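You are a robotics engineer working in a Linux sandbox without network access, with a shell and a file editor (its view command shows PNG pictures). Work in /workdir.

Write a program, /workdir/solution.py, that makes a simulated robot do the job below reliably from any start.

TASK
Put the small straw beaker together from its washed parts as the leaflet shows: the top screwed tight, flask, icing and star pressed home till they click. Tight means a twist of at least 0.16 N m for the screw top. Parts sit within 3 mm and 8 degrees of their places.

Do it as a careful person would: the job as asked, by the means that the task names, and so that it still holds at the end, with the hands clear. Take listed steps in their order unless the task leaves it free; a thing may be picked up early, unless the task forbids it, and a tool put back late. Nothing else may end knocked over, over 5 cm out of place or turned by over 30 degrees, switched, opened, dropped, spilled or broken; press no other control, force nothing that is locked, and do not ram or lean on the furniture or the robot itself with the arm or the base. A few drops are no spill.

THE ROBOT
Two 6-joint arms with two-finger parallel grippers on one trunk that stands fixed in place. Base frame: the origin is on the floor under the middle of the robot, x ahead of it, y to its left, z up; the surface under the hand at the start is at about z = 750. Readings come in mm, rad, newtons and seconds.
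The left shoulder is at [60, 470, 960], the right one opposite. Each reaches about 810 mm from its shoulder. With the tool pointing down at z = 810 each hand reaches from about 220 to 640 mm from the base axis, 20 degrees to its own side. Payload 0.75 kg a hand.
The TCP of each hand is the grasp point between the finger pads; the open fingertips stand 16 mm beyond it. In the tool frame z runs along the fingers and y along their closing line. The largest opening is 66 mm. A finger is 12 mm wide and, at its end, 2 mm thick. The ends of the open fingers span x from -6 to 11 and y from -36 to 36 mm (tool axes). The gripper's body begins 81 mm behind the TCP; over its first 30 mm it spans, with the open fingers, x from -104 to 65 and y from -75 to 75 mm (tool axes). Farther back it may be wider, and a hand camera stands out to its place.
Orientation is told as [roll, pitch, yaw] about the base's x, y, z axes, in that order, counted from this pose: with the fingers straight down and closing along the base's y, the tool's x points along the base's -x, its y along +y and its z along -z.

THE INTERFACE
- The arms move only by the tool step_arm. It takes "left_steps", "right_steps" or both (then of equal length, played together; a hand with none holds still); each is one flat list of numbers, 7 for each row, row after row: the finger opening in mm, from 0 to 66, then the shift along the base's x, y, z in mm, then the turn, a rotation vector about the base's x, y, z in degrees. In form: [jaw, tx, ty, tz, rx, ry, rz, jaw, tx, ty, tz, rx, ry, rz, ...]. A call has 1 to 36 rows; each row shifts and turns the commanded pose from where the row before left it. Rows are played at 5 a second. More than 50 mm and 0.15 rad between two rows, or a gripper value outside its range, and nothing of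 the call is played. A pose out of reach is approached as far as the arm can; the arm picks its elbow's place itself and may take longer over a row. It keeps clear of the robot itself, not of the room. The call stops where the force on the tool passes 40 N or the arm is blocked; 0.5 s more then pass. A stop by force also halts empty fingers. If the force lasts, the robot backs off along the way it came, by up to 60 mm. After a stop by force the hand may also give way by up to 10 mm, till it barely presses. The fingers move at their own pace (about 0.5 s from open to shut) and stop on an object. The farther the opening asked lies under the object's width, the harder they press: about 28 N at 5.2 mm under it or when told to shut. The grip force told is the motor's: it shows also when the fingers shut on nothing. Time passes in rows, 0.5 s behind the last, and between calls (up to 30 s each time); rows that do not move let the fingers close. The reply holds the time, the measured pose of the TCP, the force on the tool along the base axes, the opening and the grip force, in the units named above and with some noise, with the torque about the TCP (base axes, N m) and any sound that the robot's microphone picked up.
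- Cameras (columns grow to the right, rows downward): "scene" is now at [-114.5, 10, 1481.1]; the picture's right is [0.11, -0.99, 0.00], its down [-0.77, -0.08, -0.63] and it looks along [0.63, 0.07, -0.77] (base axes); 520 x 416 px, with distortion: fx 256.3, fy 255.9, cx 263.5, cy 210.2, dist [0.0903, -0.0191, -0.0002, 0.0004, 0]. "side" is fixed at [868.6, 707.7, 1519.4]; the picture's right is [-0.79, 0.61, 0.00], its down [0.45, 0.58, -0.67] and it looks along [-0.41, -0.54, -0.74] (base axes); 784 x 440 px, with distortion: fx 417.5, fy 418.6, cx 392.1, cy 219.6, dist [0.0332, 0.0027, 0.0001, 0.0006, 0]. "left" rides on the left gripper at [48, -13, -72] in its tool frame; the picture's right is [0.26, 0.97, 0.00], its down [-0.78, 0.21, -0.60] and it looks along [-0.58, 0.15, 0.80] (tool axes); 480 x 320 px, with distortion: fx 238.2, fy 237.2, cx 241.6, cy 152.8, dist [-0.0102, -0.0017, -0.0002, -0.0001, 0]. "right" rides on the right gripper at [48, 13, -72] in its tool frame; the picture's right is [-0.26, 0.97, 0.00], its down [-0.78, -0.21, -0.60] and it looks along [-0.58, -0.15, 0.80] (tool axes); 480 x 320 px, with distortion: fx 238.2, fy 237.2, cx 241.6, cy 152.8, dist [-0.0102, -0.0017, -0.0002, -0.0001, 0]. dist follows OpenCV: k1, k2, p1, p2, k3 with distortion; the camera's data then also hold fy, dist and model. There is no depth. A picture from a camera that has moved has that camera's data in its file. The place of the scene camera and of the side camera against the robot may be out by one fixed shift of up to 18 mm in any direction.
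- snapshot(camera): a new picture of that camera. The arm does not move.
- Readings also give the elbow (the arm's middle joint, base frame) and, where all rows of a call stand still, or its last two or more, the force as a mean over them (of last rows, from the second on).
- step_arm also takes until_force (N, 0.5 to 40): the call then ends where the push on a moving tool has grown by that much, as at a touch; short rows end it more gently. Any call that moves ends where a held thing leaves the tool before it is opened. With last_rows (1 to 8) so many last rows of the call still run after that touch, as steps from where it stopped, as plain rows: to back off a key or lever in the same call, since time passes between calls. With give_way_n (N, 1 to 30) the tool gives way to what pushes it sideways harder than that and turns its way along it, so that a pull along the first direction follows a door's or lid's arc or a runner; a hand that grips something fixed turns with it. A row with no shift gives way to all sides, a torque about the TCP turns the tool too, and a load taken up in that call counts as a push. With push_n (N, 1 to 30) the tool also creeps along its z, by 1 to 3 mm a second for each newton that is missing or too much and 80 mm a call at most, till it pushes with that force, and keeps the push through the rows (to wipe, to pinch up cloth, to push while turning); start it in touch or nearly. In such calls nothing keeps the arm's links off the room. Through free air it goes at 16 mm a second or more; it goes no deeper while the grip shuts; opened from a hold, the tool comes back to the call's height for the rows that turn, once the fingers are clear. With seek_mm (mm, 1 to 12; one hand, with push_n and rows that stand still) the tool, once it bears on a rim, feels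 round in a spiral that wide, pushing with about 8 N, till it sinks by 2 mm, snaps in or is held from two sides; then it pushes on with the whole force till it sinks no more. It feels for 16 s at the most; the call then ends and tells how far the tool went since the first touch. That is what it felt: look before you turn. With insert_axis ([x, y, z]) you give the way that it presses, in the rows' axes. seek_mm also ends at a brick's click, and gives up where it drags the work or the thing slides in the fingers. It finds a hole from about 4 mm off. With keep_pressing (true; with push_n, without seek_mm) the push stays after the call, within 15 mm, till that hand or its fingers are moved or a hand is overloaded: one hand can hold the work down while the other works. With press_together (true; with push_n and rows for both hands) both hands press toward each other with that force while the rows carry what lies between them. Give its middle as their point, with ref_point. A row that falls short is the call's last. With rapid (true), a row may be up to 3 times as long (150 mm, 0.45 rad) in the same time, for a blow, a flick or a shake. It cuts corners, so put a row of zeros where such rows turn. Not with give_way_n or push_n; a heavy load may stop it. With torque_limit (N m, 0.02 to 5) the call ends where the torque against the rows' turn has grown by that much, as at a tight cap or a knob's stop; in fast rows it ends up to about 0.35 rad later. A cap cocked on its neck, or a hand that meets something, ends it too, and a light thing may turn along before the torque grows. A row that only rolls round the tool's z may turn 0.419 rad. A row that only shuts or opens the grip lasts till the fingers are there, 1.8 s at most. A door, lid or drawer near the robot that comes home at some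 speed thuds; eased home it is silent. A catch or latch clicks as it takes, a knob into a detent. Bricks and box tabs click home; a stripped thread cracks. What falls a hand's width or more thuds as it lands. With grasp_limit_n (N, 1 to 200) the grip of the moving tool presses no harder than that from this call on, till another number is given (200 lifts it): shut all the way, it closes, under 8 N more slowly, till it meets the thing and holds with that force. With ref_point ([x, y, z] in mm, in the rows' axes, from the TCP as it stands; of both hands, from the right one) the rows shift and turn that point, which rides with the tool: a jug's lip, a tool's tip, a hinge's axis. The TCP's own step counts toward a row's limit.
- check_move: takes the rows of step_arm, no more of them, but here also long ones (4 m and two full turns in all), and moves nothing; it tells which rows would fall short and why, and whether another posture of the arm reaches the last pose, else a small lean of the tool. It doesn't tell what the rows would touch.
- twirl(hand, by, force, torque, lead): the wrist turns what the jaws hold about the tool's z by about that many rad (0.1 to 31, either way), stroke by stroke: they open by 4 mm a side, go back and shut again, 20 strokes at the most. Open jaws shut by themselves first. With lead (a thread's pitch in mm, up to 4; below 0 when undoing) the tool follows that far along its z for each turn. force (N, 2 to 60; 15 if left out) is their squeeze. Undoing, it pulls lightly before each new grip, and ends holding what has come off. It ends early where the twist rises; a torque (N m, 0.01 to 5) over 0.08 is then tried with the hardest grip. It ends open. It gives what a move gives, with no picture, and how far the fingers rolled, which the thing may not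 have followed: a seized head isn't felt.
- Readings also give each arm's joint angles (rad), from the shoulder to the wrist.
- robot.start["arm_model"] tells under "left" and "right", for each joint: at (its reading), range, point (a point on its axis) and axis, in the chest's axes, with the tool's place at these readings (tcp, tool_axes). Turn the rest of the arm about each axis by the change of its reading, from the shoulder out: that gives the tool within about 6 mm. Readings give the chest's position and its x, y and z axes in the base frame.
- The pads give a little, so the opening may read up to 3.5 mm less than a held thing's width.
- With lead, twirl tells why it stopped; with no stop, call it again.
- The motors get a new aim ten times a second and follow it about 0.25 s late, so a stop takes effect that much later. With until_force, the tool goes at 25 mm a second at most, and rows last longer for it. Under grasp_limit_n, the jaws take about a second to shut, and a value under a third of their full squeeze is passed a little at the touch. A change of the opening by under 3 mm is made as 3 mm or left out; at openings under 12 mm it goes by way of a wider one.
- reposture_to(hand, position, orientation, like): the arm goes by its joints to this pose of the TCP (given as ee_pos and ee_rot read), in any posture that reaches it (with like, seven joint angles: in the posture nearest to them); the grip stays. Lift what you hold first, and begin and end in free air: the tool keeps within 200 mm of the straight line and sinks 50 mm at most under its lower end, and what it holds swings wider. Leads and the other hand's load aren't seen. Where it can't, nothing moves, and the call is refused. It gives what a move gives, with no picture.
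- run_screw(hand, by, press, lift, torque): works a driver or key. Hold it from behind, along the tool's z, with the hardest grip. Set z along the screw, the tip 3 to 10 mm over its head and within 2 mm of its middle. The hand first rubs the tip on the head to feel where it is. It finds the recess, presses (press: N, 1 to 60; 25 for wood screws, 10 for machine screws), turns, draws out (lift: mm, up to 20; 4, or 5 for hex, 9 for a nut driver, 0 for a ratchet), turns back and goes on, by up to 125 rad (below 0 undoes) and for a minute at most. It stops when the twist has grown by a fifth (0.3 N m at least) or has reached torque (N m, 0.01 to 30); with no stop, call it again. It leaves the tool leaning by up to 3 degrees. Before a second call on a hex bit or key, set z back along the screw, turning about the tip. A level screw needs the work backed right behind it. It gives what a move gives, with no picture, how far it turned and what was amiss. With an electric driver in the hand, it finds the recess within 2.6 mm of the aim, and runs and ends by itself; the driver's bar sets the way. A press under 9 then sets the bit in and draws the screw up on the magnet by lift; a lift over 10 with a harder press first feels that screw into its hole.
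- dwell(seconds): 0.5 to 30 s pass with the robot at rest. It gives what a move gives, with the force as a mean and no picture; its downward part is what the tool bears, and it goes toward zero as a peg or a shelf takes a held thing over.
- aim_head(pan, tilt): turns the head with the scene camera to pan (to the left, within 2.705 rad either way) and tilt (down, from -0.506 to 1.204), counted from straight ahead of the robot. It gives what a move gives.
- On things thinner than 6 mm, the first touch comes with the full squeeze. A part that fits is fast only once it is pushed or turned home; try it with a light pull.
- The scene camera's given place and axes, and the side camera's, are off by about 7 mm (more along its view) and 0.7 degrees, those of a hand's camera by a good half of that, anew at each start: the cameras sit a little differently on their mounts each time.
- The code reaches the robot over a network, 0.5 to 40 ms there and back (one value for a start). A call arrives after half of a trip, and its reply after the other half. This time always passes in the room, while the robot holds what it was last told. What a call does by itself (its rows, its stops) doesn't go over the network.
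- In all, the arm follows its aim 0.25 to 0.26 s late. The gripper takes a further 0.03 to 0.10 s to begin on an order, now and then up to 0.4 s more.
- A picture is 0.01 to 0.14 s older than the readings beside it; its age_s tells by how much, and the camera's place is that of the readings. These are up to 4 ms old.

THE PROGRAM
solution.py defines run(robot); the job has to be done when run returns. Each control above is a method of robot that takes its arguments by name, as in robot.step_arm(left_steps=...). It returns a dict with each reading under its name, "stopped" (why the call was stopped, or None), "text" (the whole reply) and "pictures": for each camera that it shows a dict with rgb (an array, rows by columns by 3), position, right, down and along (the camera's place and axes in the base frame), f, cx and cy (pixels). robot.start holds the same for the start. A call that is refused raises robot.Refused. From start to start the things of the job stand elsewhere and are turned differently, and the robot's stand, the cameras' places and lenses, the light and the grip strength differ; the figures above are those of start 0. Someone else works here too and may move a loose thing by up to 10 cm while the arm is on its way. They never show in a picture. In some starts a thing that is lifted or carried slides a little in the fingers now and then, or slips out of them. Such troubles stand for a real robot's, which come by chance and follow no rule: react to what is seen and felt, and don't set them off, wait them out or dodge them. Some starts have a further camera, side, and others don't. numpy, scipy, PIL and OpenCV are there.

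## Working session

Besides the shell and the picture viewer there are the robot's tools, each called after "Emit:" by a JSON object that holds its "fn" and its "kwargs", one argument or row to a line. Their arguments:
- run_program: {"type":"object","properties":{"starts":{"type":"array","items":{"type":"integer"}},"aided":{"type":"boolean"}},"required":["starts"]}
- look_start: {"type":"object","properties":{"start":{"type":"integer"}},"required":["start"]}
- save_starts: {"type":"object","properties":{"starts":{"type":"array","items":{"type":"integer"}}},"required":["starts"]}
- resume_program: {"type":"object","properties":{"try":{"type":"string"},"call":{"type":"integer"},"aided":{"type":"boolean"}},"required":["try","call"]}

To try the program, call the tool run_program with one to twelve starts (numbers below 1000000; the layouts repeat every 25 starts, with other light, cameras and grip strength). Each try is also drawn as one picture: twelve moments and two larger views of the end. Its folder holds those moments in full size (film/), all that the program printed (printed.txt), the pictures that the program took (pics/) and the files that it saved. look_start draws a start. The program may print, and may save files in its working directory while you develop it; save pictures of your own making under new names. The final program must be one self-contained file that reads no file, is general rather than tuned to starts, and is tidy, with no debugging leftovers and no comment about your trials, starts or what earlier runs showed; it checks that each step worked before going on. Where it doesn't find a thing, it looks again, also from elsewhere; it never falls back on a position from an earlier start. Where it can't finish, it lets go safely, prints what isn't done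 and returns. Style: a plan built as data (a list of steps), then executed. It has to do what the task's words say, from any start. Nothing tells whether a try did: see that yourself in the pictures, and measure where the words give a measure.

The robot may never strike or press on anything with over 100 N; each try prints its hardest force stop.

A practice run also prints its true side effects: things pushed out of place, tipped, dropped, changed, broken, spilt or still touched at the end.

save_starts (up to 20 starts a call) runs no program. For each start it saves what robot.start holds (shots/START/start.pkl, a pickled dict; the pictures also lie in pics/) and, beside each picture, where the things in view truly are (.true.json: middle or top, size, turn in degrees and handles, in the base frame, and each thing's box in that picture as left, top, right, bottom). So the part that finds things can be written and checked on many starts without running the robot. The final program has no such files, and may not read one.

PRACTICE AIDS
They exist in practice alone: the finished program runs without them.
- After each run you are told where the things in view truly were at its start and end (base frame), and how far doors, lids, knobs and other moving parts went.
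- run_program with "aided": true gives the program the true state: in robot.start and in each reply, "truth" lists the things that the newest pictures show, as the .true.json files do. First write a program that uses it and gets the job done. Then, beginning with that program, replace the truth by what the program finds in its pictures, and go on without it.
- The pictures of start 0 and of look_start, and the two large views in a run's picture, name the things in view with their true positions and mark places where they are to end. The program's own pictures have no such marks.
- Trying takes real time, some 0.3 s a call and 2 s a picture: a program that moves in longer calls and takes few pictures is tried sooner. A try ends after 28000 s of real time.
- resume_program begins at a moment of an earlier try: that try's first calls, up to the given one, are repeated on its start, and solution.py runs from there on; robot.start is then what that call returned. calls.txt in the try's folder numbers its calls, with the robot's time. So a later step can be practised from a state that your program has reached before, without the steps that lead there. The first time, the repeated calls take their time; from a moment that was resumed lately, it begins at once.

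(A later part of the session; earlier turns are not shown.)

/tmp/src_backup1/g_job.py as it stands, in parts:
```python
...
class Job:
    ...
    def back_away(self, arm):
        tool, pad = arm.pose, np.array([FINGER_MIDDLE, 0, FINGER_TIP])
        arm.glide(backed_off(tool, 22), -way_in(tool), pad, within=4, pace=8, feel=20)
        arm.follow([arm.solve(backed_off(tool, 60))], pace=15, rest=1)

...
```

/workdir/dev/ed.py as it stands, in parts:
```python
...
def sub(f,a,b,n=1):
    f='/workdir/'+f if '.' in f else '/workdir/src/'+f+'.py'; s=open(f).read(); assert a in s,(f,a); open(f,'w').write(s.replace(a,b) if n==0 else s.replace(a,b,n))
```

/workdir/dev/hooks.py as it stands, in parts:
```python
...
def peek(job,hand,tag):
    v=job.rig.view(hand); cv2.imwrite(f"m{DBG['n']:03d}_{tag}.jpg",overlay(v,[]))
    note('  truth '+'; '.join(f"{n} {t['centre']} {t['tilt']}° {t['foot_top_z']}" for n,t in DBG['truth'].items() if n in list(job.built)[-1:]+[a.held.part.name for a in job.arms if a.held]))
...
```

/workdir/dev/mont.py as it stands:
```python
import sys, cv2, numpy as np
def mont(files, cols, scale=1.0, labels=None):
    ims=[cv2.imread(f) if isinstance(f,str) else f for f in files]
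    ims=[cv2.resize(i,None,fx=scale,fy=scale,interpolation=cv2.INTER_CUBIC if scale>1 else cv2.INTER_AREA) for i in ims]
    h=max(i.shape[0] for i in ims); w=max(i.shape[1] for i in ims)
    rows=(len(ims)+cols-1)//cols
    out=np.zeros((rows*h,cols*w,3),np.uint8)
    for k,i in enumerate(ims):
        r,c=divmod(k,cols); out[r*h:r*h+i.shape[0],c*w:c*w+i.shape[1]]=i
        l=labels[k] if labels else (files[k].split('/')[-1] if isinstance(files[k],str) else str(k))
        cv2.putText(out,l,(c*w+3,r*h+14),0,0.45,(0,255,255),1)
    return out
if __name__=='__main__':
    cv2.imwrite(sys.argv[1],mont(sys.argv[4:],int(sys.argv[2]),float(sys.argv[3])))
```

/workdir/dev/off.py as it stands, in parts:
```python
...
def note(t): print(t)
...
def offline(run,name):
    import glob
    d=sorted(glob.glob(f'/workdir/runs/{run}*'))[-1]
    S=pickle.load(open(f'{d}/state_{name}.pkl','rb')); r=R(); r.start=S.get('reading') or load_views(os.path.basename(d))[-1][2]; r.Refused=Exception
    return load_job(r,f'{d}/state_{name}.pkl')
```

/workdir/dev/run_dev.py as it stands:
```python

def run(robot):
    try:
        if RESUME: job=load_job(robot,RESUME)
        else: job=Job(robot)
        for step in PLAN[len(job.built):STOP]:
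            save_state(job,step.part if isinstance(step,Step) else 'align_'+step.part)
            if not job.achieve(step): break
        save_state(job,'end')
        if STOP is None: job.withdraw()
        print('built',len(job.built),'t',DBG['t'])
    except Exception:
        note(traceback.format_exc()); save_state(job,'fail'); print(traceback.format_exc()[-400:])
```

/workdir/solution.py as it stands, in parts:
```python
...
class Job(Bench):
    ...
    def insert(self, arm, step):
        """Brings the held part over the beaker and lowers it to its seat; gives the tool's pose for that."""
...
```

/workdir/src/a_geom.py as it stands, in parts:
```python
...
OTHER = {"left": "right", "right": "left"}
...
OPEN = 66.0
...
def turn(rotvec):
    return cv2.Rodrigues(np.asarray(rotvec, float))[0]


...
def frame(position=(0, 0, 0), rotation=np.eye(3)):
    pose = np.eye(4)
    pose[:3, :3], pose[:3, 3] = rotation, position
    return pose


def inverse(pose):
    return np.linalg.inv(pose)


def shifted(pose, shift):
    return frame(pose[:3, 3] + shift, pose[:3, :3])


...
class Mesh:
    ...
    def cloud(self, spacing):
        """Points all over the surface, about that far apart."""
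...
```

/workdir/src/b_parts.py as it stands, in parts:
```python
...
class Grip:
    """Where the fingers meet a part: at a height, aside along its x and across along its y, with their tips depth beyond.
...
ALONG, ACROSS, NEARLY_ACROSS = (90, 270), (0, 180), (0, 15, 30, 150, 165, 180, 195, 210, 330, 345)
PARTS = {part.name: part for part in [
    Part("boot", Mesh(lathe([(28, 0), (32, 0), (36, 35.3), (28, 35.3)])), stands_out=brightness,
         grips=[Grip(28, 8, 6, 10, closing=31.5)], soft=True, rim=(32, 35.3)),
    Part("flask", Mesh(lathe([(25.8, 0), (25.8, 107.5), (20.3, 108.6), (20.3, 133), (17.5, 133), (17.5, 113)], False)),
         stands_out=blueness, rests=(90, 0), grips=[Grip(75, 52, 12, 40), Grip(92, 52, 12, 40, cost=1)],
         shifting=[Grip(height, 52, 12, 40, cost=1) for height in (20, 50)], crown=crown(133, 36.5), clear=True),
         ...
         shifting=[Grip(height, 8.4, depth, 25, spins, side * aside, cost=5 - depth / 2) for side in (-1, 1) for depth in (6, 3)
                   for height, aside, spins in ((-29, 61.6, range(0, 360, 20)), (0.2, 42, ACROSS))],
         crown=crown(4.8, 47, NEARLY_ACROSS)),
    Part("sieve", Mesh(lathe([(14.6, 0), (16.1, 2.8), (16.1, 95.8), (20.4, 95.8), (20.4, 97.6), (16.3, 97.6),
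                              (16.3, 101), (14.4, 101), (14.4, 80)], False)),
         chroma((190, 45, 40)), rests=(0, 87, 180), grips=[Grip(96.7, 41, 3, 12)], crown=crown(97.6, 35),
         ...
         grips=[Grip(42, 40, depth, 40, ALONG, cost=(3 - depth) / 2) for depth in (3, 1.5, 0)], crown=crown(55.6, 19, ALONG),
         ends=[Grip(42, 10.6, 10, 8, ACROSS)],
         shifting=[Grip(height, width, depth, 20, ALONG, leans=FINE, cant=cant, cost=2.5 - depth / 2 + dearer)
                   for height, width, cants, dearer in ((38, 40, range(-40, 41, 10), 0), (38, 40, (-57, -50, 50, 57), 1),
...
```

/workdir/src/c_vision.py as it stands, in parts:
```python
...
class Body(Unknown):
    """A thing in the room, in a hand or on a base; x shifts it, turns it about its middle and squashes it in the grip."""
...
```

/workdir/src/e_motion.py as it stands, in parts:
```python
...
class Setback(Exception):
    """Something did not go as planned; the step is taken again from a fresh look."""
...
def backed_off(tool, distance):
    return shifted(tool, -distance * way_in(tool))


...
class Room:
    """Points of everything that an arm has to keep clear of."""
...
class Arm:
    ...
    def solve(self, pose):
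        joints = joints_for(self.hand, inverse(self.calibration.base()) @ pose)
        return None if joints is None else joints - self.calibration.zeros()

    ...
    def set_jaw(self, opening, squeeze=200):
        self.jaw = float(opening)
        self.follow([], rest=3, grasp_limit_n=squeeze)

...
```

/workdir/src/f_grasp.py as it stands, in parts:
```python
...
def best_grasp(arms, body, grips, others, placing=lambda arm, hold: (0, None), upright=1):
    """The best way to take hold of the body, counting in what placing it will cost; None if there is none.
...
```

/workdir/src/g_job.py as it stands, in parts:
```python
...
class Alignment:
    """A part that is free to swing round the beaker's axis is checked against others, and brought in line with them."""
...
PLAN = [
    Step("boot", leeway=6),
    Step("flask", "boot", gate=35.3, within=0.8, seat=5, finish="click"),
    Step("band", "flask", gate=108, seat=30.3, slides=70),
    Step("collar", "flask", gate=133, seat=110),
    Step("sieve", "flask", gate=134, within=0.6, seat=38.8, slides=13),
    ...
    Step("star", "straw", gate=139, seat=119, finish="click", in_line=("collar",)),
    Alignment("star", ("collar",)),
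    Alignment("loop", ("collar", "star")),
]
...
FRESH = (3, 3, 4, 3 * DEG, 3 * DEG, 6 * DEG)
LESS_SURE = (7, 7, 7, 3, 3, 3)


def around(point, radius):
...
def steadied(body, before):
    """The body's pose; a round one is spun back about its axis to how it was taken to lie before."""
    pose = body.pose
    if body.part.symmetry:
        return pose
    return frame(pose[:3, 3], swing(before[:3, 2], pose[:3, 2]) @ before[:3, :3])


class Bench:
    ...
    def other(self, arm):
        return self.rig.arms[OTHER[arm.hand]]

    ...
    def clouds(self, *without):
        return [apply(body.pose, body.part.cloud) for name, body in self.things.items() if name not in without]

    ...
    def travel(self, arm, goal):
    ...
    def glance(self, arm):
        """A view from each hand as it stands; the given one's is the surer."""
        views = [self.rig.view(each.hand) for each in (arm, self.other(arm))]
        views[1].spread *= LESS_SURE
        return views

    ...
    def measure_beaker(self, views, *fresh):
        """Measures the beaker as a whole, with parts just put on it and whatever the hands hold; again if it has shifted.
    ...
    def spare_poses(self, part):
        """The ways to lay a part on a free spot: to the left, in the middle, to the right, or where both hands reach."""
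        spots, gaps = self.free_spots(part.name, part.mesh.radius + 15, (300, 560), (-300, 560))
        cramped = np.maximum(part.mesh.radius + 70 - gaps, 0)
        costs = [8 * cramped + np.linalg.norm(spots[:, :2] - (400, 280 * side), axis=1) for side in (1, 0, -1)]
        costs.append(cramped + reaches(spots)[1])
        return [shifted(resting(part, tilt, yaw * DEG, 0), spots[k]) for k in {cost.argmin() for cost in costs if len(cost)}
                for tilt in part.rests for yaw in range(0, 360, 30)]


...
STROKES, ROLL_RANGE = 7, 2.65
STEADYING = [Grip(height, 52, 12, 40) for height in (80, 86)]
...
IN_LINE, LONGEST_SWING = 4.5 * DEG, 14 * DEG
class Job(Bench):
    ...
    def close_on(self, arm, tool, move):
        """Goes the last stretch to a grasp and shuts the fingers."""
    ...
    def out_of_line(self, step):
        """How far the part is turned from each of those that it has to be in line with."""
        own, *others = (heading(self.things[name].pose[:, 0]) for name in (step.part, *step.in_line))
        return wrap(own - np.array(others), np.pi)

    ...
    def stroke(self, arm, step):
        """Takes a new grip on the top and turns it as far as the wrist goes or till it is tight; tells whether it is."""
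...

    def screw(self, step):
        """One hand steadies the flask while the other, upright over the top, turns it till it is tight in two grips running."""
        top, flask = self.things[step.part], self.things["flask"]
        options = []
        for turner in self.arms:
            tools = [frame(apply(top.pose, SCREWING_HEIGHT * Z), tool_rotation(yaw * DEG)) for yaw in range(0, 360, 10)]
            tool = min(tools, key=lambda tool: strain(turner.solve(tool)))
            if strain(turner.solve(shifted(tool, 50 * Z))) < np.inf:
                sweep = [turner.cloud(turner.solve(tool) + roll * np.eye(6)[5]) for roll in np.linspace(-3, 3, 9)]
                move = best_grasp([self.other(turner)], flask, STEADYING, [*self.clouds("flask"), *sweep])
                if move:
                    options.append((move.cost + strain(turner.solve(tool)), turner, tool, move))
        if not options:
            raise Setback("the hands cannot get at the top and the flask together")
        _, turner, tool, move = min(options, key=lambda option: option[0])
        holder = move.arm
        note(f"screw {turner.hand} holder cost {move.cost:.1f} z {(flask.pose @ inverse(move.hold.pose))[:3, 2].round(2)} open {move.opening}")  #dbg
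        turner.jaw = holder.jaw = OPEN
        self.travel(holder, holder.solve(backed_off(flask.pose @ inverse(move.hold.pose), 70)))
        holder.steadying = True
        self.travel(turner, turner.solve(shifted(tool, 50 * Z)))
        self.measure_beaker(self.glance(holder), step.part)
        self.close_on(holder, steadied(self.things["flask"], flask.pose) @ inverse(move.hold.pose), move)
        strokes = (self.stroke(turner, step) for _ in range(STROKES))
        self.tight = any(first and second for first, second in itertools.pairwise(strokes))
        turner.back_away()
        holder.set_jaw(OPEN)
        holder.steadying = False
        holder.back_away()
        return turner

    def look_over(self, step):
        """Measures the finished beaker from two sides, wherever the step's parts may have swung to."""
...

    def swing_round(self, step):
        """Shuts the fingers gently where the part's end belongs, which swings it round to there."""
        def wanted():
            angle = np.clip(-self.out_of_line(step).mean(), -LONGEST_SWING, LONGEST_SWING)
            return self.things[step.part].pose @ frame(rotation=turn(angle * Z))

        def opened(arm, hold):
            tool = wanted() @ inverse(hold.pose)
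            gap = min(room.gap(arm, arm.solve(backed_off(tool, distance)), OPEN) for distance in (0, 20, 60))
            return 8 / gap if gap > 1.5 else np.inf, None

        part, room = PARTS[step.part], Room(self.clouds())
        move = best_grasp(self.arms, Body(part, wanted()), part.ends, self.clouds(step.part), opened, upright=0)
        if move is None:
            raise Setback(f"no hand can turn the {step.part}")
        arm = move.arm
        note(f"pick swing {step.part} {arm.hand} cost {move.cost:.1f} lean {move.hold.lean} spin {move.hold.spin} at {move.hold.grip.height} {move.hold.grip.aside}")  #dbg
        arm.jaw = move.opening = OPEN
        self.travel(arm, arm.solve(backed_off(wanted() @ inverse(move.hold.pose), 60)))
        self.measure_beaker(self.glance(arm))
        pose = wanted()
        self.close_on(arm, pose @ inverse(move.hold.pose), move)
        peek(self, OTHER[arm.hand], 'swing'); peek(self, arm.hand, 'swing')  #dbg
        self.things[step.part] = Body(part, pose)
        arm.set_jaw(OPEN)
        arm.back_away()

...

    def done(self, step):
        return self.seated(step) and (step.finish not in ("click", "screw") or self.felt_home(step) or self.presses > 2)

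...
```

```bash
cd /workdir; cat dev/k.sh; grep -n "misfit line\|swing\|SETBACK" runs/063_start437/notes.txt | cut -c1-220; ls runs/063_start437 | head -50; echo; for r in runs/06[0-3]_start*; do echo $r; grep -h "misfit line" $r/notes.txt 2>/dev/null | cut -c1-160; done
```

```text
#!/bin/bash
# usage: k.sh run-pattern [from] [to]   key lines
d=$(ls -d /workdir/runs/${1:-0}* | tail -1); echo $d; grep -E "^[0-9]+ (pick|SETBACK|misfit|screw|square|twirled|== [a-z]+ |Trace| [a-z]+ attempt| shut| pinched|  >> (heard|stopped))" $d/notes.txt | awk -v t=${2:-0} -v u=${3:-99999} '$1>=t && $1<=u' | sed 's/np.float64//g; s/array//g; s/  */ /g; s/ direct True//; s/ tool z.*//; s/ force [0-9.]* at.*//; s/ at ((.*//; s/ w [0-9.]* ((.*//; s/stopped in row.*hand): //; s/; the commanded.*//; s/ cpu [0-9]*//' | sed -E 's/([0-9]\.[0-9][0-9])[0-9]+/\1/g; s/^[0-9]+ (shut|pinched|misfit|>>|[a-z]+ attempt|twirled|square)/\1/' | cut -c1-110 | awk '{ if ($2=="==" || $2=="SETBACK") printf "\n%s", $0; else printf " | %s", $0 } END {print ""}'
1093:1270 misfit line loop [7.8] collar -177.4/-177.0 loop 168.5/168.0 star 160.6/161.0
1094:1270 pick swing loop right cost 1.2 lean -10 spin 345 at 2.1 48
1125:1312 misfit line loop [2.9] collar -177.2/-177.0 loop 163.9/164.0 star 161.0/161.0
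1133:1324 misfit line collar [18.8 21.8] collar -177.2/-177.0 loop 164.0/164.0 star 161.0/161.0
1134:1324 pick swing collar right cost 1.4 lean -20 spin 180 at -29 -61.6
1167:1366 misfit line collar [4.6 7.4] collar 168.0/168.0 loop 163.4/164.0 star 160.6/160.0
1168:1366 SETBACK collar: the collar is out of line
1176:1378 misfit line collar [4.6 8. ] collar 167.9/168.0 loop 163.3/164.0 star 160.0/160.0
1177:1378 pick swing collar right cost 1.3 lean -20 spin 180 at -29 -61.6
1210:1419 misfit line collar [2.2 8. ] collar -17.4/163.0 loop 160.4/158.0 star 154.6/154.0
1211:1419 SETBACK collar: the collar is out of line
1219:1432 misfit line collar [4.4 8.3] collar 162.5/163.0 loop 158.1/158.0 star 154.2/154.0
1220:1432 pick swing collar right cost 1.3 lean -20 spin 180 at -29 -61.6
1253:1474 misfit line collar [2.4 8. ] collar -23.3/157.0 loop 154.3/153.0 star 148.7/148.0
1254:1474 SETBACK collar: the collar is out of line
1262:1486 misfit line collar [3.5 7.9] collar 156.6/157.0 loop 153.1/153.0 star 148.7/148.0
1263:1486 pick swing collar right cost 1.3 lean -20 spin 180 at -29 -61.6
1296:1528 misfit line collar [2.6 8.6] collar 152.2/152.0 loop 149.6/149.0 star 143.5/144.0
1297:1528 SETBACK collar: the collar is out of line
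1305:1541 misfit line collar [3.7 8.5] collar -27.9/152.0 loop 148.4/149.0 star 143.7/144.0
1306:1541 pick swing collar right cost 1.3 lean -20 spin 0 at -29 61.6
1339:1584 misfit line collar [2.5 8.5] collar -33.0/147.0 loop 144.5/144.0 star 138.5/138.0
1340:1584 SETBACK collar: the collar is out of line
1348:1596 misfit line collar [3.6 8.7] collar 147.0/147.0 loop 143.4/144.0 star 138.3/138.0
1349:1596 pick swing collar right cost 1.3 lean -20 spin 180 at -29 -61.6
1386:1639 misfit line collar [1.7 8.3] collar -38.7/141.0 loop 139.6/139.0 star 133.0/133.0
1387:1639 SETBACK collar: the collar is out of line
1395:1651 misfit line collar [2.8 8.3] collar 141.3/141.0 loop 138.5/139.0 star 133.1/133.0
1396:1651 pick swing collar right cost 1.3 lean -20 spin 180 at -29 -61.6
1429:1693 misfit line collar [1.5 8. ] collar -43.0/137.0 loop 135.5/135.0 star 129.0/129.0
1430:1693 SETBACK collar: the collar is out of line
calls.txt
film
film.png
joints.pkl
m015_0_boot.jpg
m016_0_boot.jpg
m017_0_boot.jpg
m018_0_boot.jpg
m019_0_flask.jpg
m022_0_flask.jpg
m023_0_flask.jpg
m026_0_flask.jpg
m026_1_flask.jpg
m026_2_flask.jpg
m028_0_flask.jpg
m028_1_flask.jpg
m029_0_band.jpg
m030_0_band.jpg
m033_0_band.jpg
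m033_1_band.jpg
m033_2_band.jpg
m034_in.jpg
m037_0_band.jpg
m037_1_band.jpg
m037_2_band.jpg
m039_0_band.jpg
m039_1_band.jpg
m040_0_collar.jpg
m041_0_collar.jpg
m044_0_collar.jpg
m044_1_collar.jpg
m044_2_collar.jpg
m046_0_collar.jpg
m046_1_collar.jpg
m047_0_sieve.jpg
m048_0_sieve.jpg
m051_0_sieve.jpg
m051_1_sieve.jpg
m051_2_sieve.jpg
m053_0_sieve.jpg
m053_1_sieve.jpg
m054_0_seal.jpg
m055_pushed.jpg
m056_0_seal.jpg
m057_pinch.jpg
m058_0_seal.jpg
m061_0_seal.jpg
m061_1_seal.jpg
m061_2_seal.jpg
m063_0_seal.jpg

runs/060_start237
1494 misfit line loop [1.6] collar -178.9/-179.0 loop 3.8/-177.0 star 2.2/2.0
1507 misfit line collar [-2.4 -1.4] collar -178.8/-179.0 loop 3.6/-177.0 star 2.6/2.0
runs/061_start400
runs/061_start401
runs/061_start402
runs/061_start403
runs/061_start404
runs/061_start405
runs/061_start414
runs/061_start418
runs/061_start420
runs/061_start421
runs/061_start422
runs/061_start423
runs/062_start404
runs/063_start241
1494 misfit line loop [1.] collar 11.5/-165.0 loop -178.7/-180.0 star -179.8/-179.0
1508 misfit line collar [14.1 15.3] collar 15.1/-165.0 loop -179.1/-180.0 star 179.8/-179.0
1551 misfit line collar [1.  1.2] collar 1.7/-179.0 loop -179.2/-180.0 star -179.4/-179.0
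runs/063_start404
1338 misfit line loop [-0.8] collar -176.9/3.0 loop -173.9/-174.0 star 6.8/5.0
1353 misfit line collar [-3. -4.] collar 3.1/3.0 loop -173.9/-174.0 star 7.0/5.0
runs/063_start431
1378 misfit line loop [2.4] collar -2.3/177.0 loop 176.6/176.0 star 174.2/175.0
1391 misfit line collar [1.1 1.7] collar -2.4/177.0 loop 176.5/176.0 star 176.0/175.0
runs/063_start432
1308 misfit line loop [-1.] collar -6.4/174.0 loop 173.1/174.0 star 174.1/174.0
1321 misfit line collar [ 0.3 -0.6] collar -6.4/174.0 loop 173.3/174.0 star 174.2/174.0
runs/063_start433
1221 misfit line loop [0.] collar -179.2/1.0 loop 178.8/180.0 star -1.2/1.0
1237 misfit line collar [2.  1.5] collar 0.8/1.0 loop 178.8/180.0 star -0.7/1.0
runs/063_start434
1238 misfit line loop [-0.5] collar -7.9/-8.0 loop 170.7/173.0 star 171.2/174.0
1252 misfit line collar [1.  0.7] collar -8.0/-8.0 loop 171.0/173.0 star 171.3/174.0
runs/063_start435
runs/063_start436
runs/063_start437
1270 misfit line loop [7.8] collar -177.4/-177.0 loop 168.5/168.0 star 160.6/161.0
1312 misfit line loop [2.9] collar -177.2/-177.0 loop 163.9/164.0 star 161.0/161.0
1324 misfit line collar [18.8 21.8] collar -177.2/-177.0 loop 164.0/164.0 star 161.0/161.0
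1366 misfit line collar [4.6 7.4] collar 168.0/168.0 loop 163.4/164.0 star 160.6/160.0
1378 misfit line collar [4.6 8. ] collar 167.9/168.0 loop 163.3/164.0 star 160.0/160.0
1419 misfit line collar [2.2 8. ] collar -17.4/163.0 loop 160.4/158.0 star 154.6/154.0
1432 misfit line collar [4.4 8.3] collar 162.5/163.0 loop 158.1/158.0 star 154.2/154.0
1474 misfit line collar [2.4 8. ] collar -23.3/157.0 loop 154.3/153.0 star 148.7/148.0
1486 misfit line collar [3.5 7.9] collar 156.6/157.0 loop 153.1/153.0 star 148.7/148.0
1528 misfit line collar [2.6 8.6] collar 152.2/152.0 loop 149.6/149.0 star 143.5/144.0
1541 misfit line collar [3.7 8.5] collar -27.9/152.0 loop 148.4/149.0 star 143.7/144.0
1584 misfit line collar [2.5 8.5] collar -33.0/147.0 loop 144.5/144.0 star 138.5/138.0
1596 misfit line collar [3.6 8.7] collar 147.0/147.0 loop 143.4/144.0 star 138.3/138.0
1639 misfit line collar [1.7 8.3] collar -38.7/141.0 loop 139.6/139.0 star 133.0/133.0
1651 misfit line collar [2.8 8.3] collar 141.3/141.0 loop 138.5/139.0 star 133.1/133.0
1693 misfit line collar [1.5 8. ] collar -43.0/137.0 loop 135.5/135.0 star 129.0/129.0
runs/063_start438
1624 misfit line loop [1.7] collar 16.7/17.0 loop -165.9/-165.0 star -167.6/15.0
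1636 misfit line collar [2.4 3.9] collar 16.6/17.0 loop -165.8/-165.0 star -167.4/15.0
runs/063_start440
1347 misfit line loop [-0.7] collar -171.2/8.0 loop -171.4/-172.0 star 9.3/8.0
1360 misfit line collar [ 0.1 -0.6] collar -171.2/8.0 loop -171.3/-172.0 star 9.4/8.0
runs/063_start442
1368 misfit line loop [12.5] collar 23.2/-157.0 loop -145.6/-146.0 star -158.1/-156.0
1407 misfit line loop [1.6] collar 23.2/-157.0 loop -156.0/-156.0 star -157.6/-156.0
1420 misfit line collar [-0.7  1.2] collar 23.2/-157.0 loop -156.1/-156.0 star -158.0/-156.0
```

```bash
cd /workdir; cp -r src dev/bak/src_068; cat dev/ed.py; cat dev/t12.py; cat dev/off.py; ls runs/063_start437/*.pkl; grep -n "def load_job" -A25 dev/hooks.py
```

```text
import os
def sub(f,a,b,n=1):
    f='/workdir/'+f if '.' in f else '/workdir/src/'+f+'.py'; s=open(f).read(); assert a in s,(f,a); open(f,'w').write(s.replace(a,b) if n==0 else s.replace(a,b,n))
from off import *
import time
job=offline('063_start436','loop')
step=PLAN[8]; t=time.time()
m=job.choose_move(step); print(m.cost,m.part.name,m.arm.hand,m.hold.lean,m.hold.grip.height,m.hold.grip.depth,m.stopovers and len(m.stopovers),time.time()-t, m.place.round(1), heading(m.place[:,0])/DEG, heading(job.things['collar'].pose[:,0])/DEG)
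places,rise=job.places(step); m=job.shift('loop',job.stopovers('loop',places,rise)); print(m.cost)
from core import *
exec(open('/workdir/dev/hooks.py').read())
def note(t): print(t)
import core; core.note=note; core.dbg_yaw=dbg_yaw; core.DBG=DBG
class R: pass
def offline(run,name):
    import glob
    d=sorted(glob.glob(f'/workdir/runs/{run}*'))[-1]
    S=pickle.load(open(f'{d}/state_{name}.pkl','rb')); r=R(); r.start=S.get('reading') or load_views(os.path.basename(d))[-1][2]; r.Refused=Exception
    return load_job(r,f'{d}/state_{name}.pkl')
runs/063_start437/joints.pkl
runs/063_start437/state_align_collar.pkl
runs/063_start437/state_align_loop.pkl
runs/063_start437/state_band.pkl
runs/063_start437/state_boot.pkl
runs/063_start437/state_collar.pkl
runs/063_start437/state_end.pkl
runs/063_start437/state_flask.pkl
runs/063_start437/state_icing.pkl
runs/063_start437/state_loop.pkl
runs/063_start437/state_seal.pkl
runs/063_start437/state_setback1220.pkl
runs/063_start437/state_setback1255.pkl
runs/063_start437/state_setback1290.pkl
runs/063_start437/state_setback1325.pkl
runs/063_start437/state_setback1360.pkl
runs/063_start437/state_setback1399.pkl
runs/063_start437/state_setback1434.pkl
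runs/063_start437/state_sieve.pkl
runs/063_start437/state_star.pkl
runs/063_start437/state_straw.pkl
runs/063_start437/state_surveyed.pkl
runs/063_start437/state_top.pkl
runs/063_start437/views.pkl
61:def load_job(robot,path):
62-    S=pickle.load(open(path,'rb')); job=Job.__new__(Job); rig=job.rig=Rig.__new__(Rig); rig.robot,rig.reading,rig.clicks=robot,robot.start,S.get('clicks',0); job.rounds=itertools.count(); job.board_drawn=False; job.tight,job.presses,job.setback,job.last_seen=S.get('tight',False),0,None,S.get('last_seen',{})
63-    if 'left_ee_pos' not in rig.reading: rig.reading=robot.dwell(seconds=.5)
64-    rig.arms={h:Arm(rig,h) for h in HANDS}; job.arms=list(rig.arms.values())
65-    for a,(x,m,aim,jaw) in zip(job.arms,S['arms']): a.calibration.x[:]=x; a.calibration.told_mount=m; a.aim=aim; a.jaw=jaw; a.slack=np.zeros(6)
66-    DBG['calls']=S.get('calls',0); job.built={}
67-    for st in PLAN[:len(S['built'])]: job.built[st.part]=job.built.get(st.onto,0)+st.seat
68-    pass; job.things={n:Body(PARTS[n],P) for n,P in S['things'].items()}; DBG['truth']=S['truth']
69-    for a,h in zip(job.arms,S.get('held',())):
70-        if h: a.held=Body(PARTS[h[0]],h[1],HELD,a.hand,h[2]); a.hold=Hold([*PARTS[h[0]].grips,*PARTS[h[0]].shifting][h[3]],h[1])
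71-    return job
```

```bash
cd /workdir/dev; cat > e1.py <<'EOF'
from ed import sub
sub('b_parts','''                   for height, aside, spins in ((-29, 61.6, range(0, 360, 20)), (0.2, 42, ACROSS))],
''','''                   for height, aside, spins in ((-29, 61.6, range(0, 360, 20)), (0.2, 42, ACROSS))],
         ends=[Grip(height, 8.4, 10, 6, spins, side * aside, cost=cost) for side in (-1, 1)
               for height, aside, spins, cost in ((-6.5, 56.2, ACROSS, 0), (-29, 61.6, ACROSS, 0), (-29, 61.6, NEARLY_ACROSS, 2))],
''')
sub('b_parts','''         ends=[Grip(42, 10.6, 10, 8, ACROSS)],
''','')
sub('g_job','''    Alignment("star", ("collar",)),
''','''    Alignment("collar", ("star",)),
''')
sub('g_job','''        cramped = np.maximum(part.mesh.radius + 70 - gaps, 0)
''','''        if self.built:
            away = np.linalg.norm(spots - self.things["boot"].pose[:3, 3], axis=1) > BEAKER_BERTH
            spots, gaps = spots[away], gaps[away]
        cramped = np.maximum(part.mesh.radius + 70 - gaps, 0)
''')
sub('g_job','''LESS_SURE = (7, 7, 7, 3, 3, 3)
''','''LESS_SURE = (7, 7, 7, 3, 3, 3)
BEAKER_BERTH = 165.0
''')
sub('g_job','''    def screw(self, step):
        """One hand steadies the flask while the other, upright over the top, turns it till it is tight in two grips running."""
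        top, flask = self.things[step.part], self.things["flask"]
        options = []
''','''    def steadying_grasp(self, turner, postures):
        """The best way for the turner's fellow to hold the flask, clear of the turner in those postures; or None."""
        others = [*self.clouds("flask"), *(turner.cloud(joints) for joints in postures)]
        return best_grasp([self.other(turner)], self.things["flask"], STEADYING, others)

    @contextlib.contextmanager
    def flask_held(self, move, start, *fresh):
        """Holds the flask by that grasp for a while, once the other arm has been brought to its start."""
        holder, flask = move.arm, self.things["flask"].pose
        note(f"screw holder {holder.hand} cost {move.cost:.1f} z {(flask @ inverse(move.hold.pose))[:3, 2].round(2)} open {move.opening}")  #dbg
        holder.jaw = self.other(holder).jaw = OPEN
        self.travel(holder, holder.solve(backed_off(flask @ inverse(move.hold.pose), 70)))
        holder.steadying = True
        self.travel(self.other(holder), start)
        self.measure_beaker(self.glance(holder), *fresh)
        self.close_on(holder, steadied(self.things["flask"], flask) @ inverse(move.hold.pose), move)
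        yield
        self.other(holder).back_away()
        holder.set_jaw(OPEN)
        holder.steadying = False
        holder.back_away()

    def screw(self, step):
        """One hand steadies the flask while the other, upright over the top, turns it till it is tight in two grips running."""
        top, options = self.things[step.part], []
''')
sub('g_job','''                sweep = [turner.cloud(turner.solve(tool) + roll * np.eye(6)[5]) for roll in np.linspace(-3, 3, 9)]
                move = best_grasp([self.other(turner)], flask, STEADYING, [*self.clouds("flask"), *sweep])
''','''                move = self.steadying_grasp(turner, turner.solve(tool) + np.linspace(-3, 3, 9)[:, None] * np.eye(6)[5])
''')
s=open('/workdir/src/g_job.py').read()
a=s.index('        holder = move.arm\n        note(f"screw {turner.hand}'); b=s.index('        return turner\n')
s=s[:a]+'''        with self.flask_held(move, turner.solve(shifted(tool, 50 * Z)), step.part):
            strokes = (self.stroke(turner, step) for _ in range(STROKES))
            self.tight = any(first and second for first, second in itertools.pairwise(strokes))
'''+s[b:]
a=s.index('    def swing_round(self, step):'); b=s.index('    def done(self, step):')
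s=s[:a]+'''    def in_line_pose(self, step):
        """The step's part as it is once it has been swung towards the others, as far as goes in one grip."""
        angle = np.clip(-self.out_of_line(step).mean(), -LONGEST_SWING, LONGEST_SWING)
        return self.things[step.part].pose @ frame(rotation=turn(angle * Z))

    def swinging_grasps(self, step):
        """For each hand that can get there wide open, its best grasp on the place where the part's end belongs; best first."""
        def opened(arm, hold):
            tool = body.pose @ inverse(hold.pose)
            gap = min(room.gap(arm, arm.solve(backed_off(tool, distance)), OPEN) for distance in (0, 20, 60))
            return 8 / gap if gap > 1.5 else np.inf, None

        body, room = Body(PARTS[step.part], self.in_line_pose(step)), Room(self.clouds())
        moves = [best_grasp([arm], body, body.part.ends, self.clouds(step.part), opened, upright=0) for arm in self.arms]
        return sorted((replace(move, opening=OPEN) for move in moves if move), key=lambda move: move.cost)

    def swing_round(self, step, move):
        """Shuts the fingers gently where the part's end belongs, which swings it round to there."""
        arm, pose = move.arm, self.in_line_pose(step)
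        note(f"pick swing {step.part} {arm.hand} cost {move.cost:.1f} lean {move.hold.lean} spin {move.hold.spin} at {move.hold.grip.height} {move.hold.grip.aside}")  #dbg
        self.close_on(arm, pose @ inverse(move.hold.pose), move)
        peek(self, OTHER[arm.hand], 'swing'); peek(self, arm.hand, 'swing')  #dbg
        self.things[step.part] = Body(move.part, pose)
        arm.set_jaw(OPEN)

    def bring_in_line(self, step, stuck):
        """Swings a part towards the others; if it seems stuck to the flask, with the other hand holding that."""
        moves = self.swinging_grasps(step)
        if not moves:
            raise Setback(f"no hand can turn the {step.part}")
        ways = [[move.arm.solve(backed_off(self.in_line_pose(step) @ inverse(move.hold.pose), distance))
                 for distance in (60, 30, 0)] for move in moves]
        for move, way in zip(moves, ways) if stuck else ():
            steadying = self.steadying_grasp(move.arm, way)
            if steadying:
                with self.flask_held(steadying, way[0]):
                    self.swing_round(step, move)
                return
        arm = moves[0].arm
        arm.jaw = OPEN
        self.travel(arm, ways[0][0])
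        self.measure_beaker(self.glance(arm))
        self.swing_round(step, moves[0])
        arm.back_away()

    def align(self, step):
        """One go at an alignment; ends with the part seen in line."""
        before = np.inf
        for swings_left in (3, 2, 1, 0):
            self.look_over(step)
            off = np.abs(self.out_of_line(step)).max()
            if off < IN_LINE:
                return
            if swings_left:
                self.bring_in_line(step, stuck=off > 0.7 * before)
                before = off
        raise Setback(f"the {step.part} is out of line")

'''+s[b:]
open('/workdir/src/g_job.py','w').write(s)
EOF
python e1.py; cd ..; python dev/build.py None; cat dev/build.py; cat > dev/t14.py <<'EOF'
from off import *
import time,sys,glob
for d in sorted(glob.glob('/workdir/runs/063_start*/state_end.pkl')):
    run=d.split('/')[-2]
    job=offline(run,'end')
    if len(job.built)<11: continue
    for a in job.arms: a.jaw=OPEN
    for step in PLAN[-2:]:
        t=time.time(); moves=job.swinging_grasps(step); out=[]
        for move in moves:
            way=[move.arm.solve(backed_off(job.in_line_pose(step) @ inverse(move.hold.pose), d)) for d in (60,30,0)]
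            s=job.steadying_grasp(move.arm,way)
            out.append((move.arm.hand,round(move.cost,1),move.hold.lean,move.hold.grip.height,s and round(s.cost,1)))
        print(run,step.part,out,round(time.time()-t,1),flush=True)
EOF
cd dev; python t14.py
```

```text
2569 lines
import sys,glob,re
src=''.join(open(f).read() for f in sorted(glob.glob('/workdir/src/*.py')))
if sys.argv[1:2]==['final']:
    src=''.join(l for l in src.splitlines(True) if '#dbg' not in l)
else:
    stop=sys.argv[1] if len(sys.argv)>1 else 'None'; res=repr('/workdir/runs/'+sys.argv[2]) if len(sys.argv)>2 and sys.argv[2]!='-' else 'None'
    src+=open('/workdir/dev/hooks.py').read()+f'STOP={stop}\nRESUME={res}\n'+open('/workdir/dev/run_dev.py').read()
    if len(sys.argv)>3: src+=open(sys.argv[3]).read()
open('/workdir/solution.py','w').write(src); compile(src,'s','exec'); print(len(src.splitlines()),'lines')
if len(sys.argv)>2 and sys.argv[2]!='-':
    import pickle; print('resume at call',pickle.load(open('/workdir/runs/'+sys.argv[2],'rb')).get('calls'))
063_start241 collar [('right', np.float64(1.4), -20, -29, np.float64(5.8)), ('left', np.float64(1.8), -30, -29, np.float64(4.5))] 11.2
063_start241 loop [('right', np.float64(1.0), 10, 2.1, np.float64(5.1)), ('left', np.float64(1.5), 20, 2.1, np.float64(4.4))] 10.7
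063_start404 collar [('left', np.float64(1.5), -30, -29, np.float64(5.2)), ('right', np.float64(1.5), -30, -29, np.float64(4.6))] 12.2
063_start404 loop [('left', np.float64(1.1), 10, 2.1, np.float64(5.1)), ('right', np.float64(1.1), 10, 2.1, np.float64(4.6))] 11.9
063_start431 collar [('left', np.float64(1.5), -30, -29, np.float64(5.0)), ('right', np.float64(1.5), -30, -29, np.float64(4.7))] 11.8
063_start431 loop [('left', np.float64(1.0), 10, 2.1, np.float64(5.0)), ('right', np.float64(1.1), 10, 2.1, np.float64(4.8))] 12.0
063_start432 collar [('left', np.float64(1.5), -30, -29, np.float64(5.4)), ('right', np.float64(1.5), -30, -29, np.float64(4.8))] 12.6
063_start432 loop [('left', np.float64(1.0), 10, 2.1, np.float64(5.1)), ('right', np.float64(1.1), 10, 2.1, np.float64(4.9))] 12.5
063_start433 collar [('right', np.float64(1.3), -20, -29, np.float64(5.5)), ('left', np.float64(1.8), -30, -29, np.float64(4.5))] 10.5
063_start433 loop [('right', np.float64(1.0), 10, 2.1, np.float64(4.8)), ('left', np.float64(1.5), 20, 2.1, np.float64(4.4))] 10.6
063_start434 collar [('left', np.float64(1.5), -30, -29, np.float64(5.1)), ('right', np.float64(1.5), -30, -29, np.float64(5.0))] 12.7
063_start434 loop [('left', np.float64(1.0), 10, 2.1, np.float64(5.1)), ('right', np.float64(1.1), 10, 2.1, np.float64(4.8))] 12.5
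063_start437 collar [('right', np.float64(1.3), -20, -29, np.float64(4.4)), ('left', np.float64(1.7), -30, -29, np.float64(4.5))] 12.3
063_start437 loop [('left', np.float64(1.1), 10, 2.1, np.float64(4.5)), ('right', np.float64(1.2), 10, 2.1, np.float64(7.4))] 11.4
063_start438 collar [('right', np.float64(1.3), -20, -29, None), ('left', np.float64(4.1), -30, -29, np.float64(4.2))] 12.2
063_start438 loop [('right', np.float64(1.0), 10, 2.1, np.float64(5.5)), ('left', np.float64(1.8), -30, 2.1, np.float64(4.2))] 11.7
063_start440 collar [('left', np.float64(1.5), -30, -29, np.float64(4.6)), ('right', np.float64(1.5), -30, -29, np.float64(4.7))] 11.6
063_start440 loop [('right', np.float64(1.0), 10, 2.1, np.float64(4.7)), ('left', np.float64(1.1), 10, 2.1, np.float64(4.8))] 11.9
063_start442 collar [('right', np.float64(1.5), -30, -29, np.float64(4.3)), ('left', np.float64(1.5), -20, -29, np.float64(5.2))] 13.0
063_start442 loop [('right', np.float64(1.0), 10, 2.1, np.float64(4.3)), ('left', np.float64(1.2), 10, 2.1, np.float64(4.7))] 10.1
```

```bash
cd /workdir; python dev/build.py None 063_start437/state_align_collar.pkl
```

```text
2569 lines
resume at call 1187
```

Emit:
{"fn": "resume_program", "kwargs": {
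  "try": "063_start437",
  "call": 1187,
  "aided": true
}}

```text
start 437: the program ran to its end; ended at 1494 s after 120 calls; force stops 0; side effects: none; picture: runs/069_start437/film.png
truly, at the start (base frame, mm): striped boot middle [444.0, 330.0, 767.0], turned 147.0 degrees; grip band middle [372.0, 208.0, 766.0], turned -107.0 degrees; handle collar middle [578.0, -312.0, 782.0], turned 148.0 degrees; fruit sieve middle [406.0, 464.0, 801.0], turned 13.0 degrees; seal ring middle [349.0, -169.0, 774.0], turned -72.0 degrees; straw middle [490.0, -323.0, 828.0], turned -72.0 degrees; carrying loop middle [379.0, -258.0, 774.0], turned -72.0 degrees; small flask middle [521.0, 190.0, 776.0], turned -101.0 degrees; screw top middle [375.0, 23.0, 770.0], turned 158.0 degrees; icing dome middle [569.0, 390.0, 759.0], turned -164.0 degrees; small star cap middle [440.0, -365.0, 765.0], turned -76.0 degrees; drying board middle [417.0, -247.0, 791.0], turned -72.0 degrees; leaflet middle [702.0, 121.0, 883.0], turned -88.0 degrees
truly, at the end (base frame, mm): striped boot middle [299.0, -69.0, 767.0], turned 164.0 degrees; grip band middle [298.0, -69.0, 801.0], turned -78.0 degrees; handle collar middle [298.0, -70.0, 837.0], turned 157.0 degrees; fruit sieve middle [298.0, -70.0, 845.0], turned -1.0 degrees; seal ring middle [298.0, -70.0, 894.0], turned -70.0 degrees; straw middle [299.0, -69.0, 876.0], turned -53.0 degrees; carrying loop middle [277.0, -61.0, 903.0], turned 159.0 degrees; small flask middle [299.0, -69.0, 822.0], turned 141.0 degrees; screw top middle [299.0, -69.0, 893.0], turned 135.0 degrees; icing dome middle [299.0, -69.0, 915.0], turned 174.0 degrees; small star cap middle [299.0, -69.0, 953.0], turned 155.0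 degrees; drying board middle [413.0, -247.0, 791.0], turned -70.0 degrees
built 11 t 1494.0
```

```bash
cd /workdir; dev/k.sh 069_start437; grep "misfit line" runs/069_start437/notes.txt; ls runs/069_start437/*swing*; python dev/mont.py view/a.png 3 1 runs/069_start437/*swing*
```

```text
/workdir/runs/069_start437
 | misfit line collar [21.8] collar -177.2/-177.0 loop 164.1/164.0 star 161.0/161.0 | 1327 pick swing collar right cost 1.4 lean -20 spin 180 at -29 -61.6 | shut 7.0 | misfit line collar [7.9] collar -11.2/169.0 loop 164.0/164.0 star 160.9/160.0 | 1367 pick swing collar right cost 1.3 lean -20 spin 0 at -29 61.6 | shut 8.0 | misfit line collar [8.6] collar -17.0/163.0 loop 160.9/159.0 star 154.4/155.0 | 1398 screw holder left cost 4.5 z [-0.22 -0.84 -0.5 ] open 66.0 | shut 50.6 | 1429 pick swing collar right cost 1.3 lean -20 spin 0 at -29 61.6 | shut 7.0 | misfit line collar [1.9] collar 156.5/157.0 loop 158.6/159.0 star 154.6/155.0 | misfit line loop [1.9 3.3] collar -23.3/157.0 loop 158.5/159.0 star 155.2/155.0
1482 == end call 1305 real 2439
1317 misfit line collar [21.8] collar -177.2/-177.0 loop 164.1/164.0 star 161.0/161.0
1356 misfit line collar [7.9] collar -11.2/169.0 loop 164.0/164.0 star 160.9/160.0
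1398 misfit line collar [8.6] collar -17.0/163.0 loop 160.9/159.0 star 154.4/155.0
1470 misfit line collar [1.9] collar 156.5/157.0 loop 158.6/159.0 star 154.6/155.0
1482 misfit line loop [1.9 3.3] collar -23.3/157.0 loop 158.5/159.0 star 155.2/155.0
runs/069_start437/m005_swing.jpg
runs/069_start437/m006_swing.jpg
runs/069_start437/m011_swing.jpg
runs/069_start437/m012_swing.jpg
runs/069_start437/m017_swing.jpg
runs/069_start437/m018_swing.jpg
```

View /workdir/view/a.png

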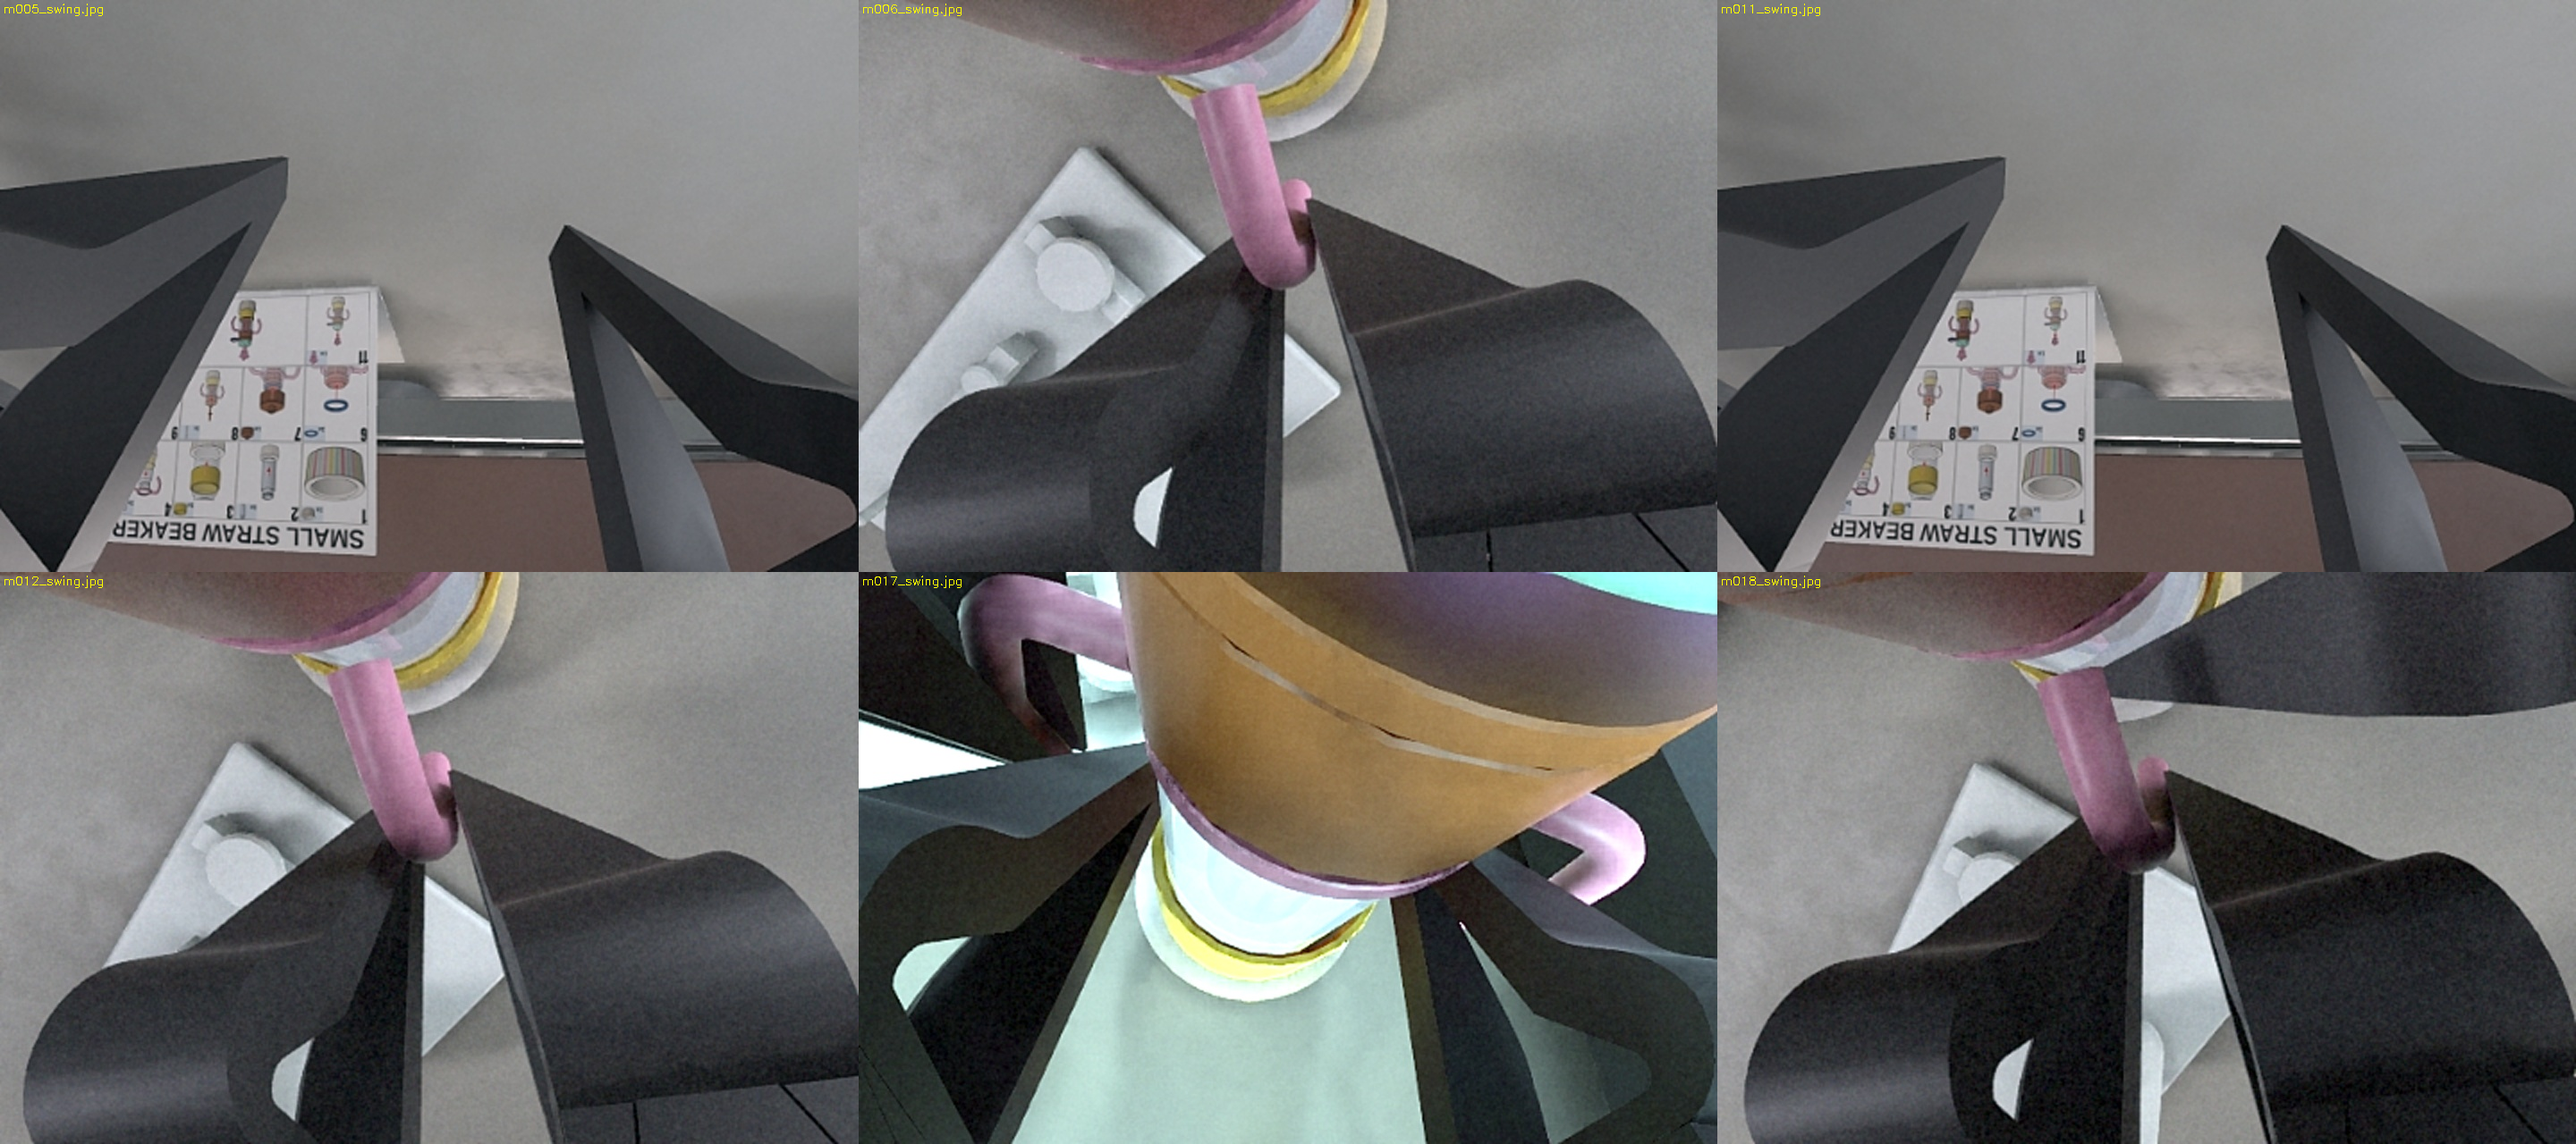

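```bash
cd /workdir; cp -r src dev/bak/src_070; python dev/build.py final; python dev/tidy.py; grep -n "DBG\|note(\|peek(\|dbg\|truth\|open(" solution.py | head; cp solution.py dev/bak/solution_070.py
```

```text
2445 lines
once: ['__post_init__', 'run']
undefined: set()
long [(326, 131)]
dbg []
```

```bash
cd /workdir; sed -n 326p solution.py; python - <<'EOF'
import sys; sys.path.insert(0,'dev')
from ed import sub
sub('b_parts','''         grips=[Grip(5.5, 52, 3.5, 40), Grip(6.2, 52, 2.4, 40, cost=1), Grip(6.6, 52, 1.2, 40, cost=3)], crown=crown(17.2, 16)),''','''         grips=[Grip(5.5, 52, 3.5, 40), Grip(6.2, 52, 2.4, 40, cost=1), Grip(6.6, 52, 1.2, 40, cost=3)],
         crown=crown(17.2, 16)),''')
sub('b_parts','''         ends=[Grip(height, 8.4, 10, 6, spins, side * aside, cost=cost) for side in (-1, 1)
               for height, aside, spins, cost in ((-6.5, 56.2, ACROSS, 0), (-29, 61.6, ACROSS, 0), (-29, 61.6, NEARLY_ACROSS, 2))],''','''         ends=[Grip(height, 8.4, 10, 6, spins, side * aside, cost=cost) for side in (-1, 1) for height, aside, spins, cost
               in ((-6.5, 56.2, ACROSS, 0), (-29, 61.6, ACROSS, 0), (-29, 61.6, NEARLY_ACROSS, 2))],''')
EOF
python dev/build.py final; python dev/tidy.py; cp solution.py dev/bak/solution_070.py
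```

```text
               for height, aside, spins, cost in ((-6.5, 56.2, ACROSS, 0), (-29, 61.6, ACROSS, 0), (-29, 61.6, NEARLY_ACROSS, 2))],
2446 lines
once: ['run', '__post_init__']
undefined: set()
long []
dbg []
```

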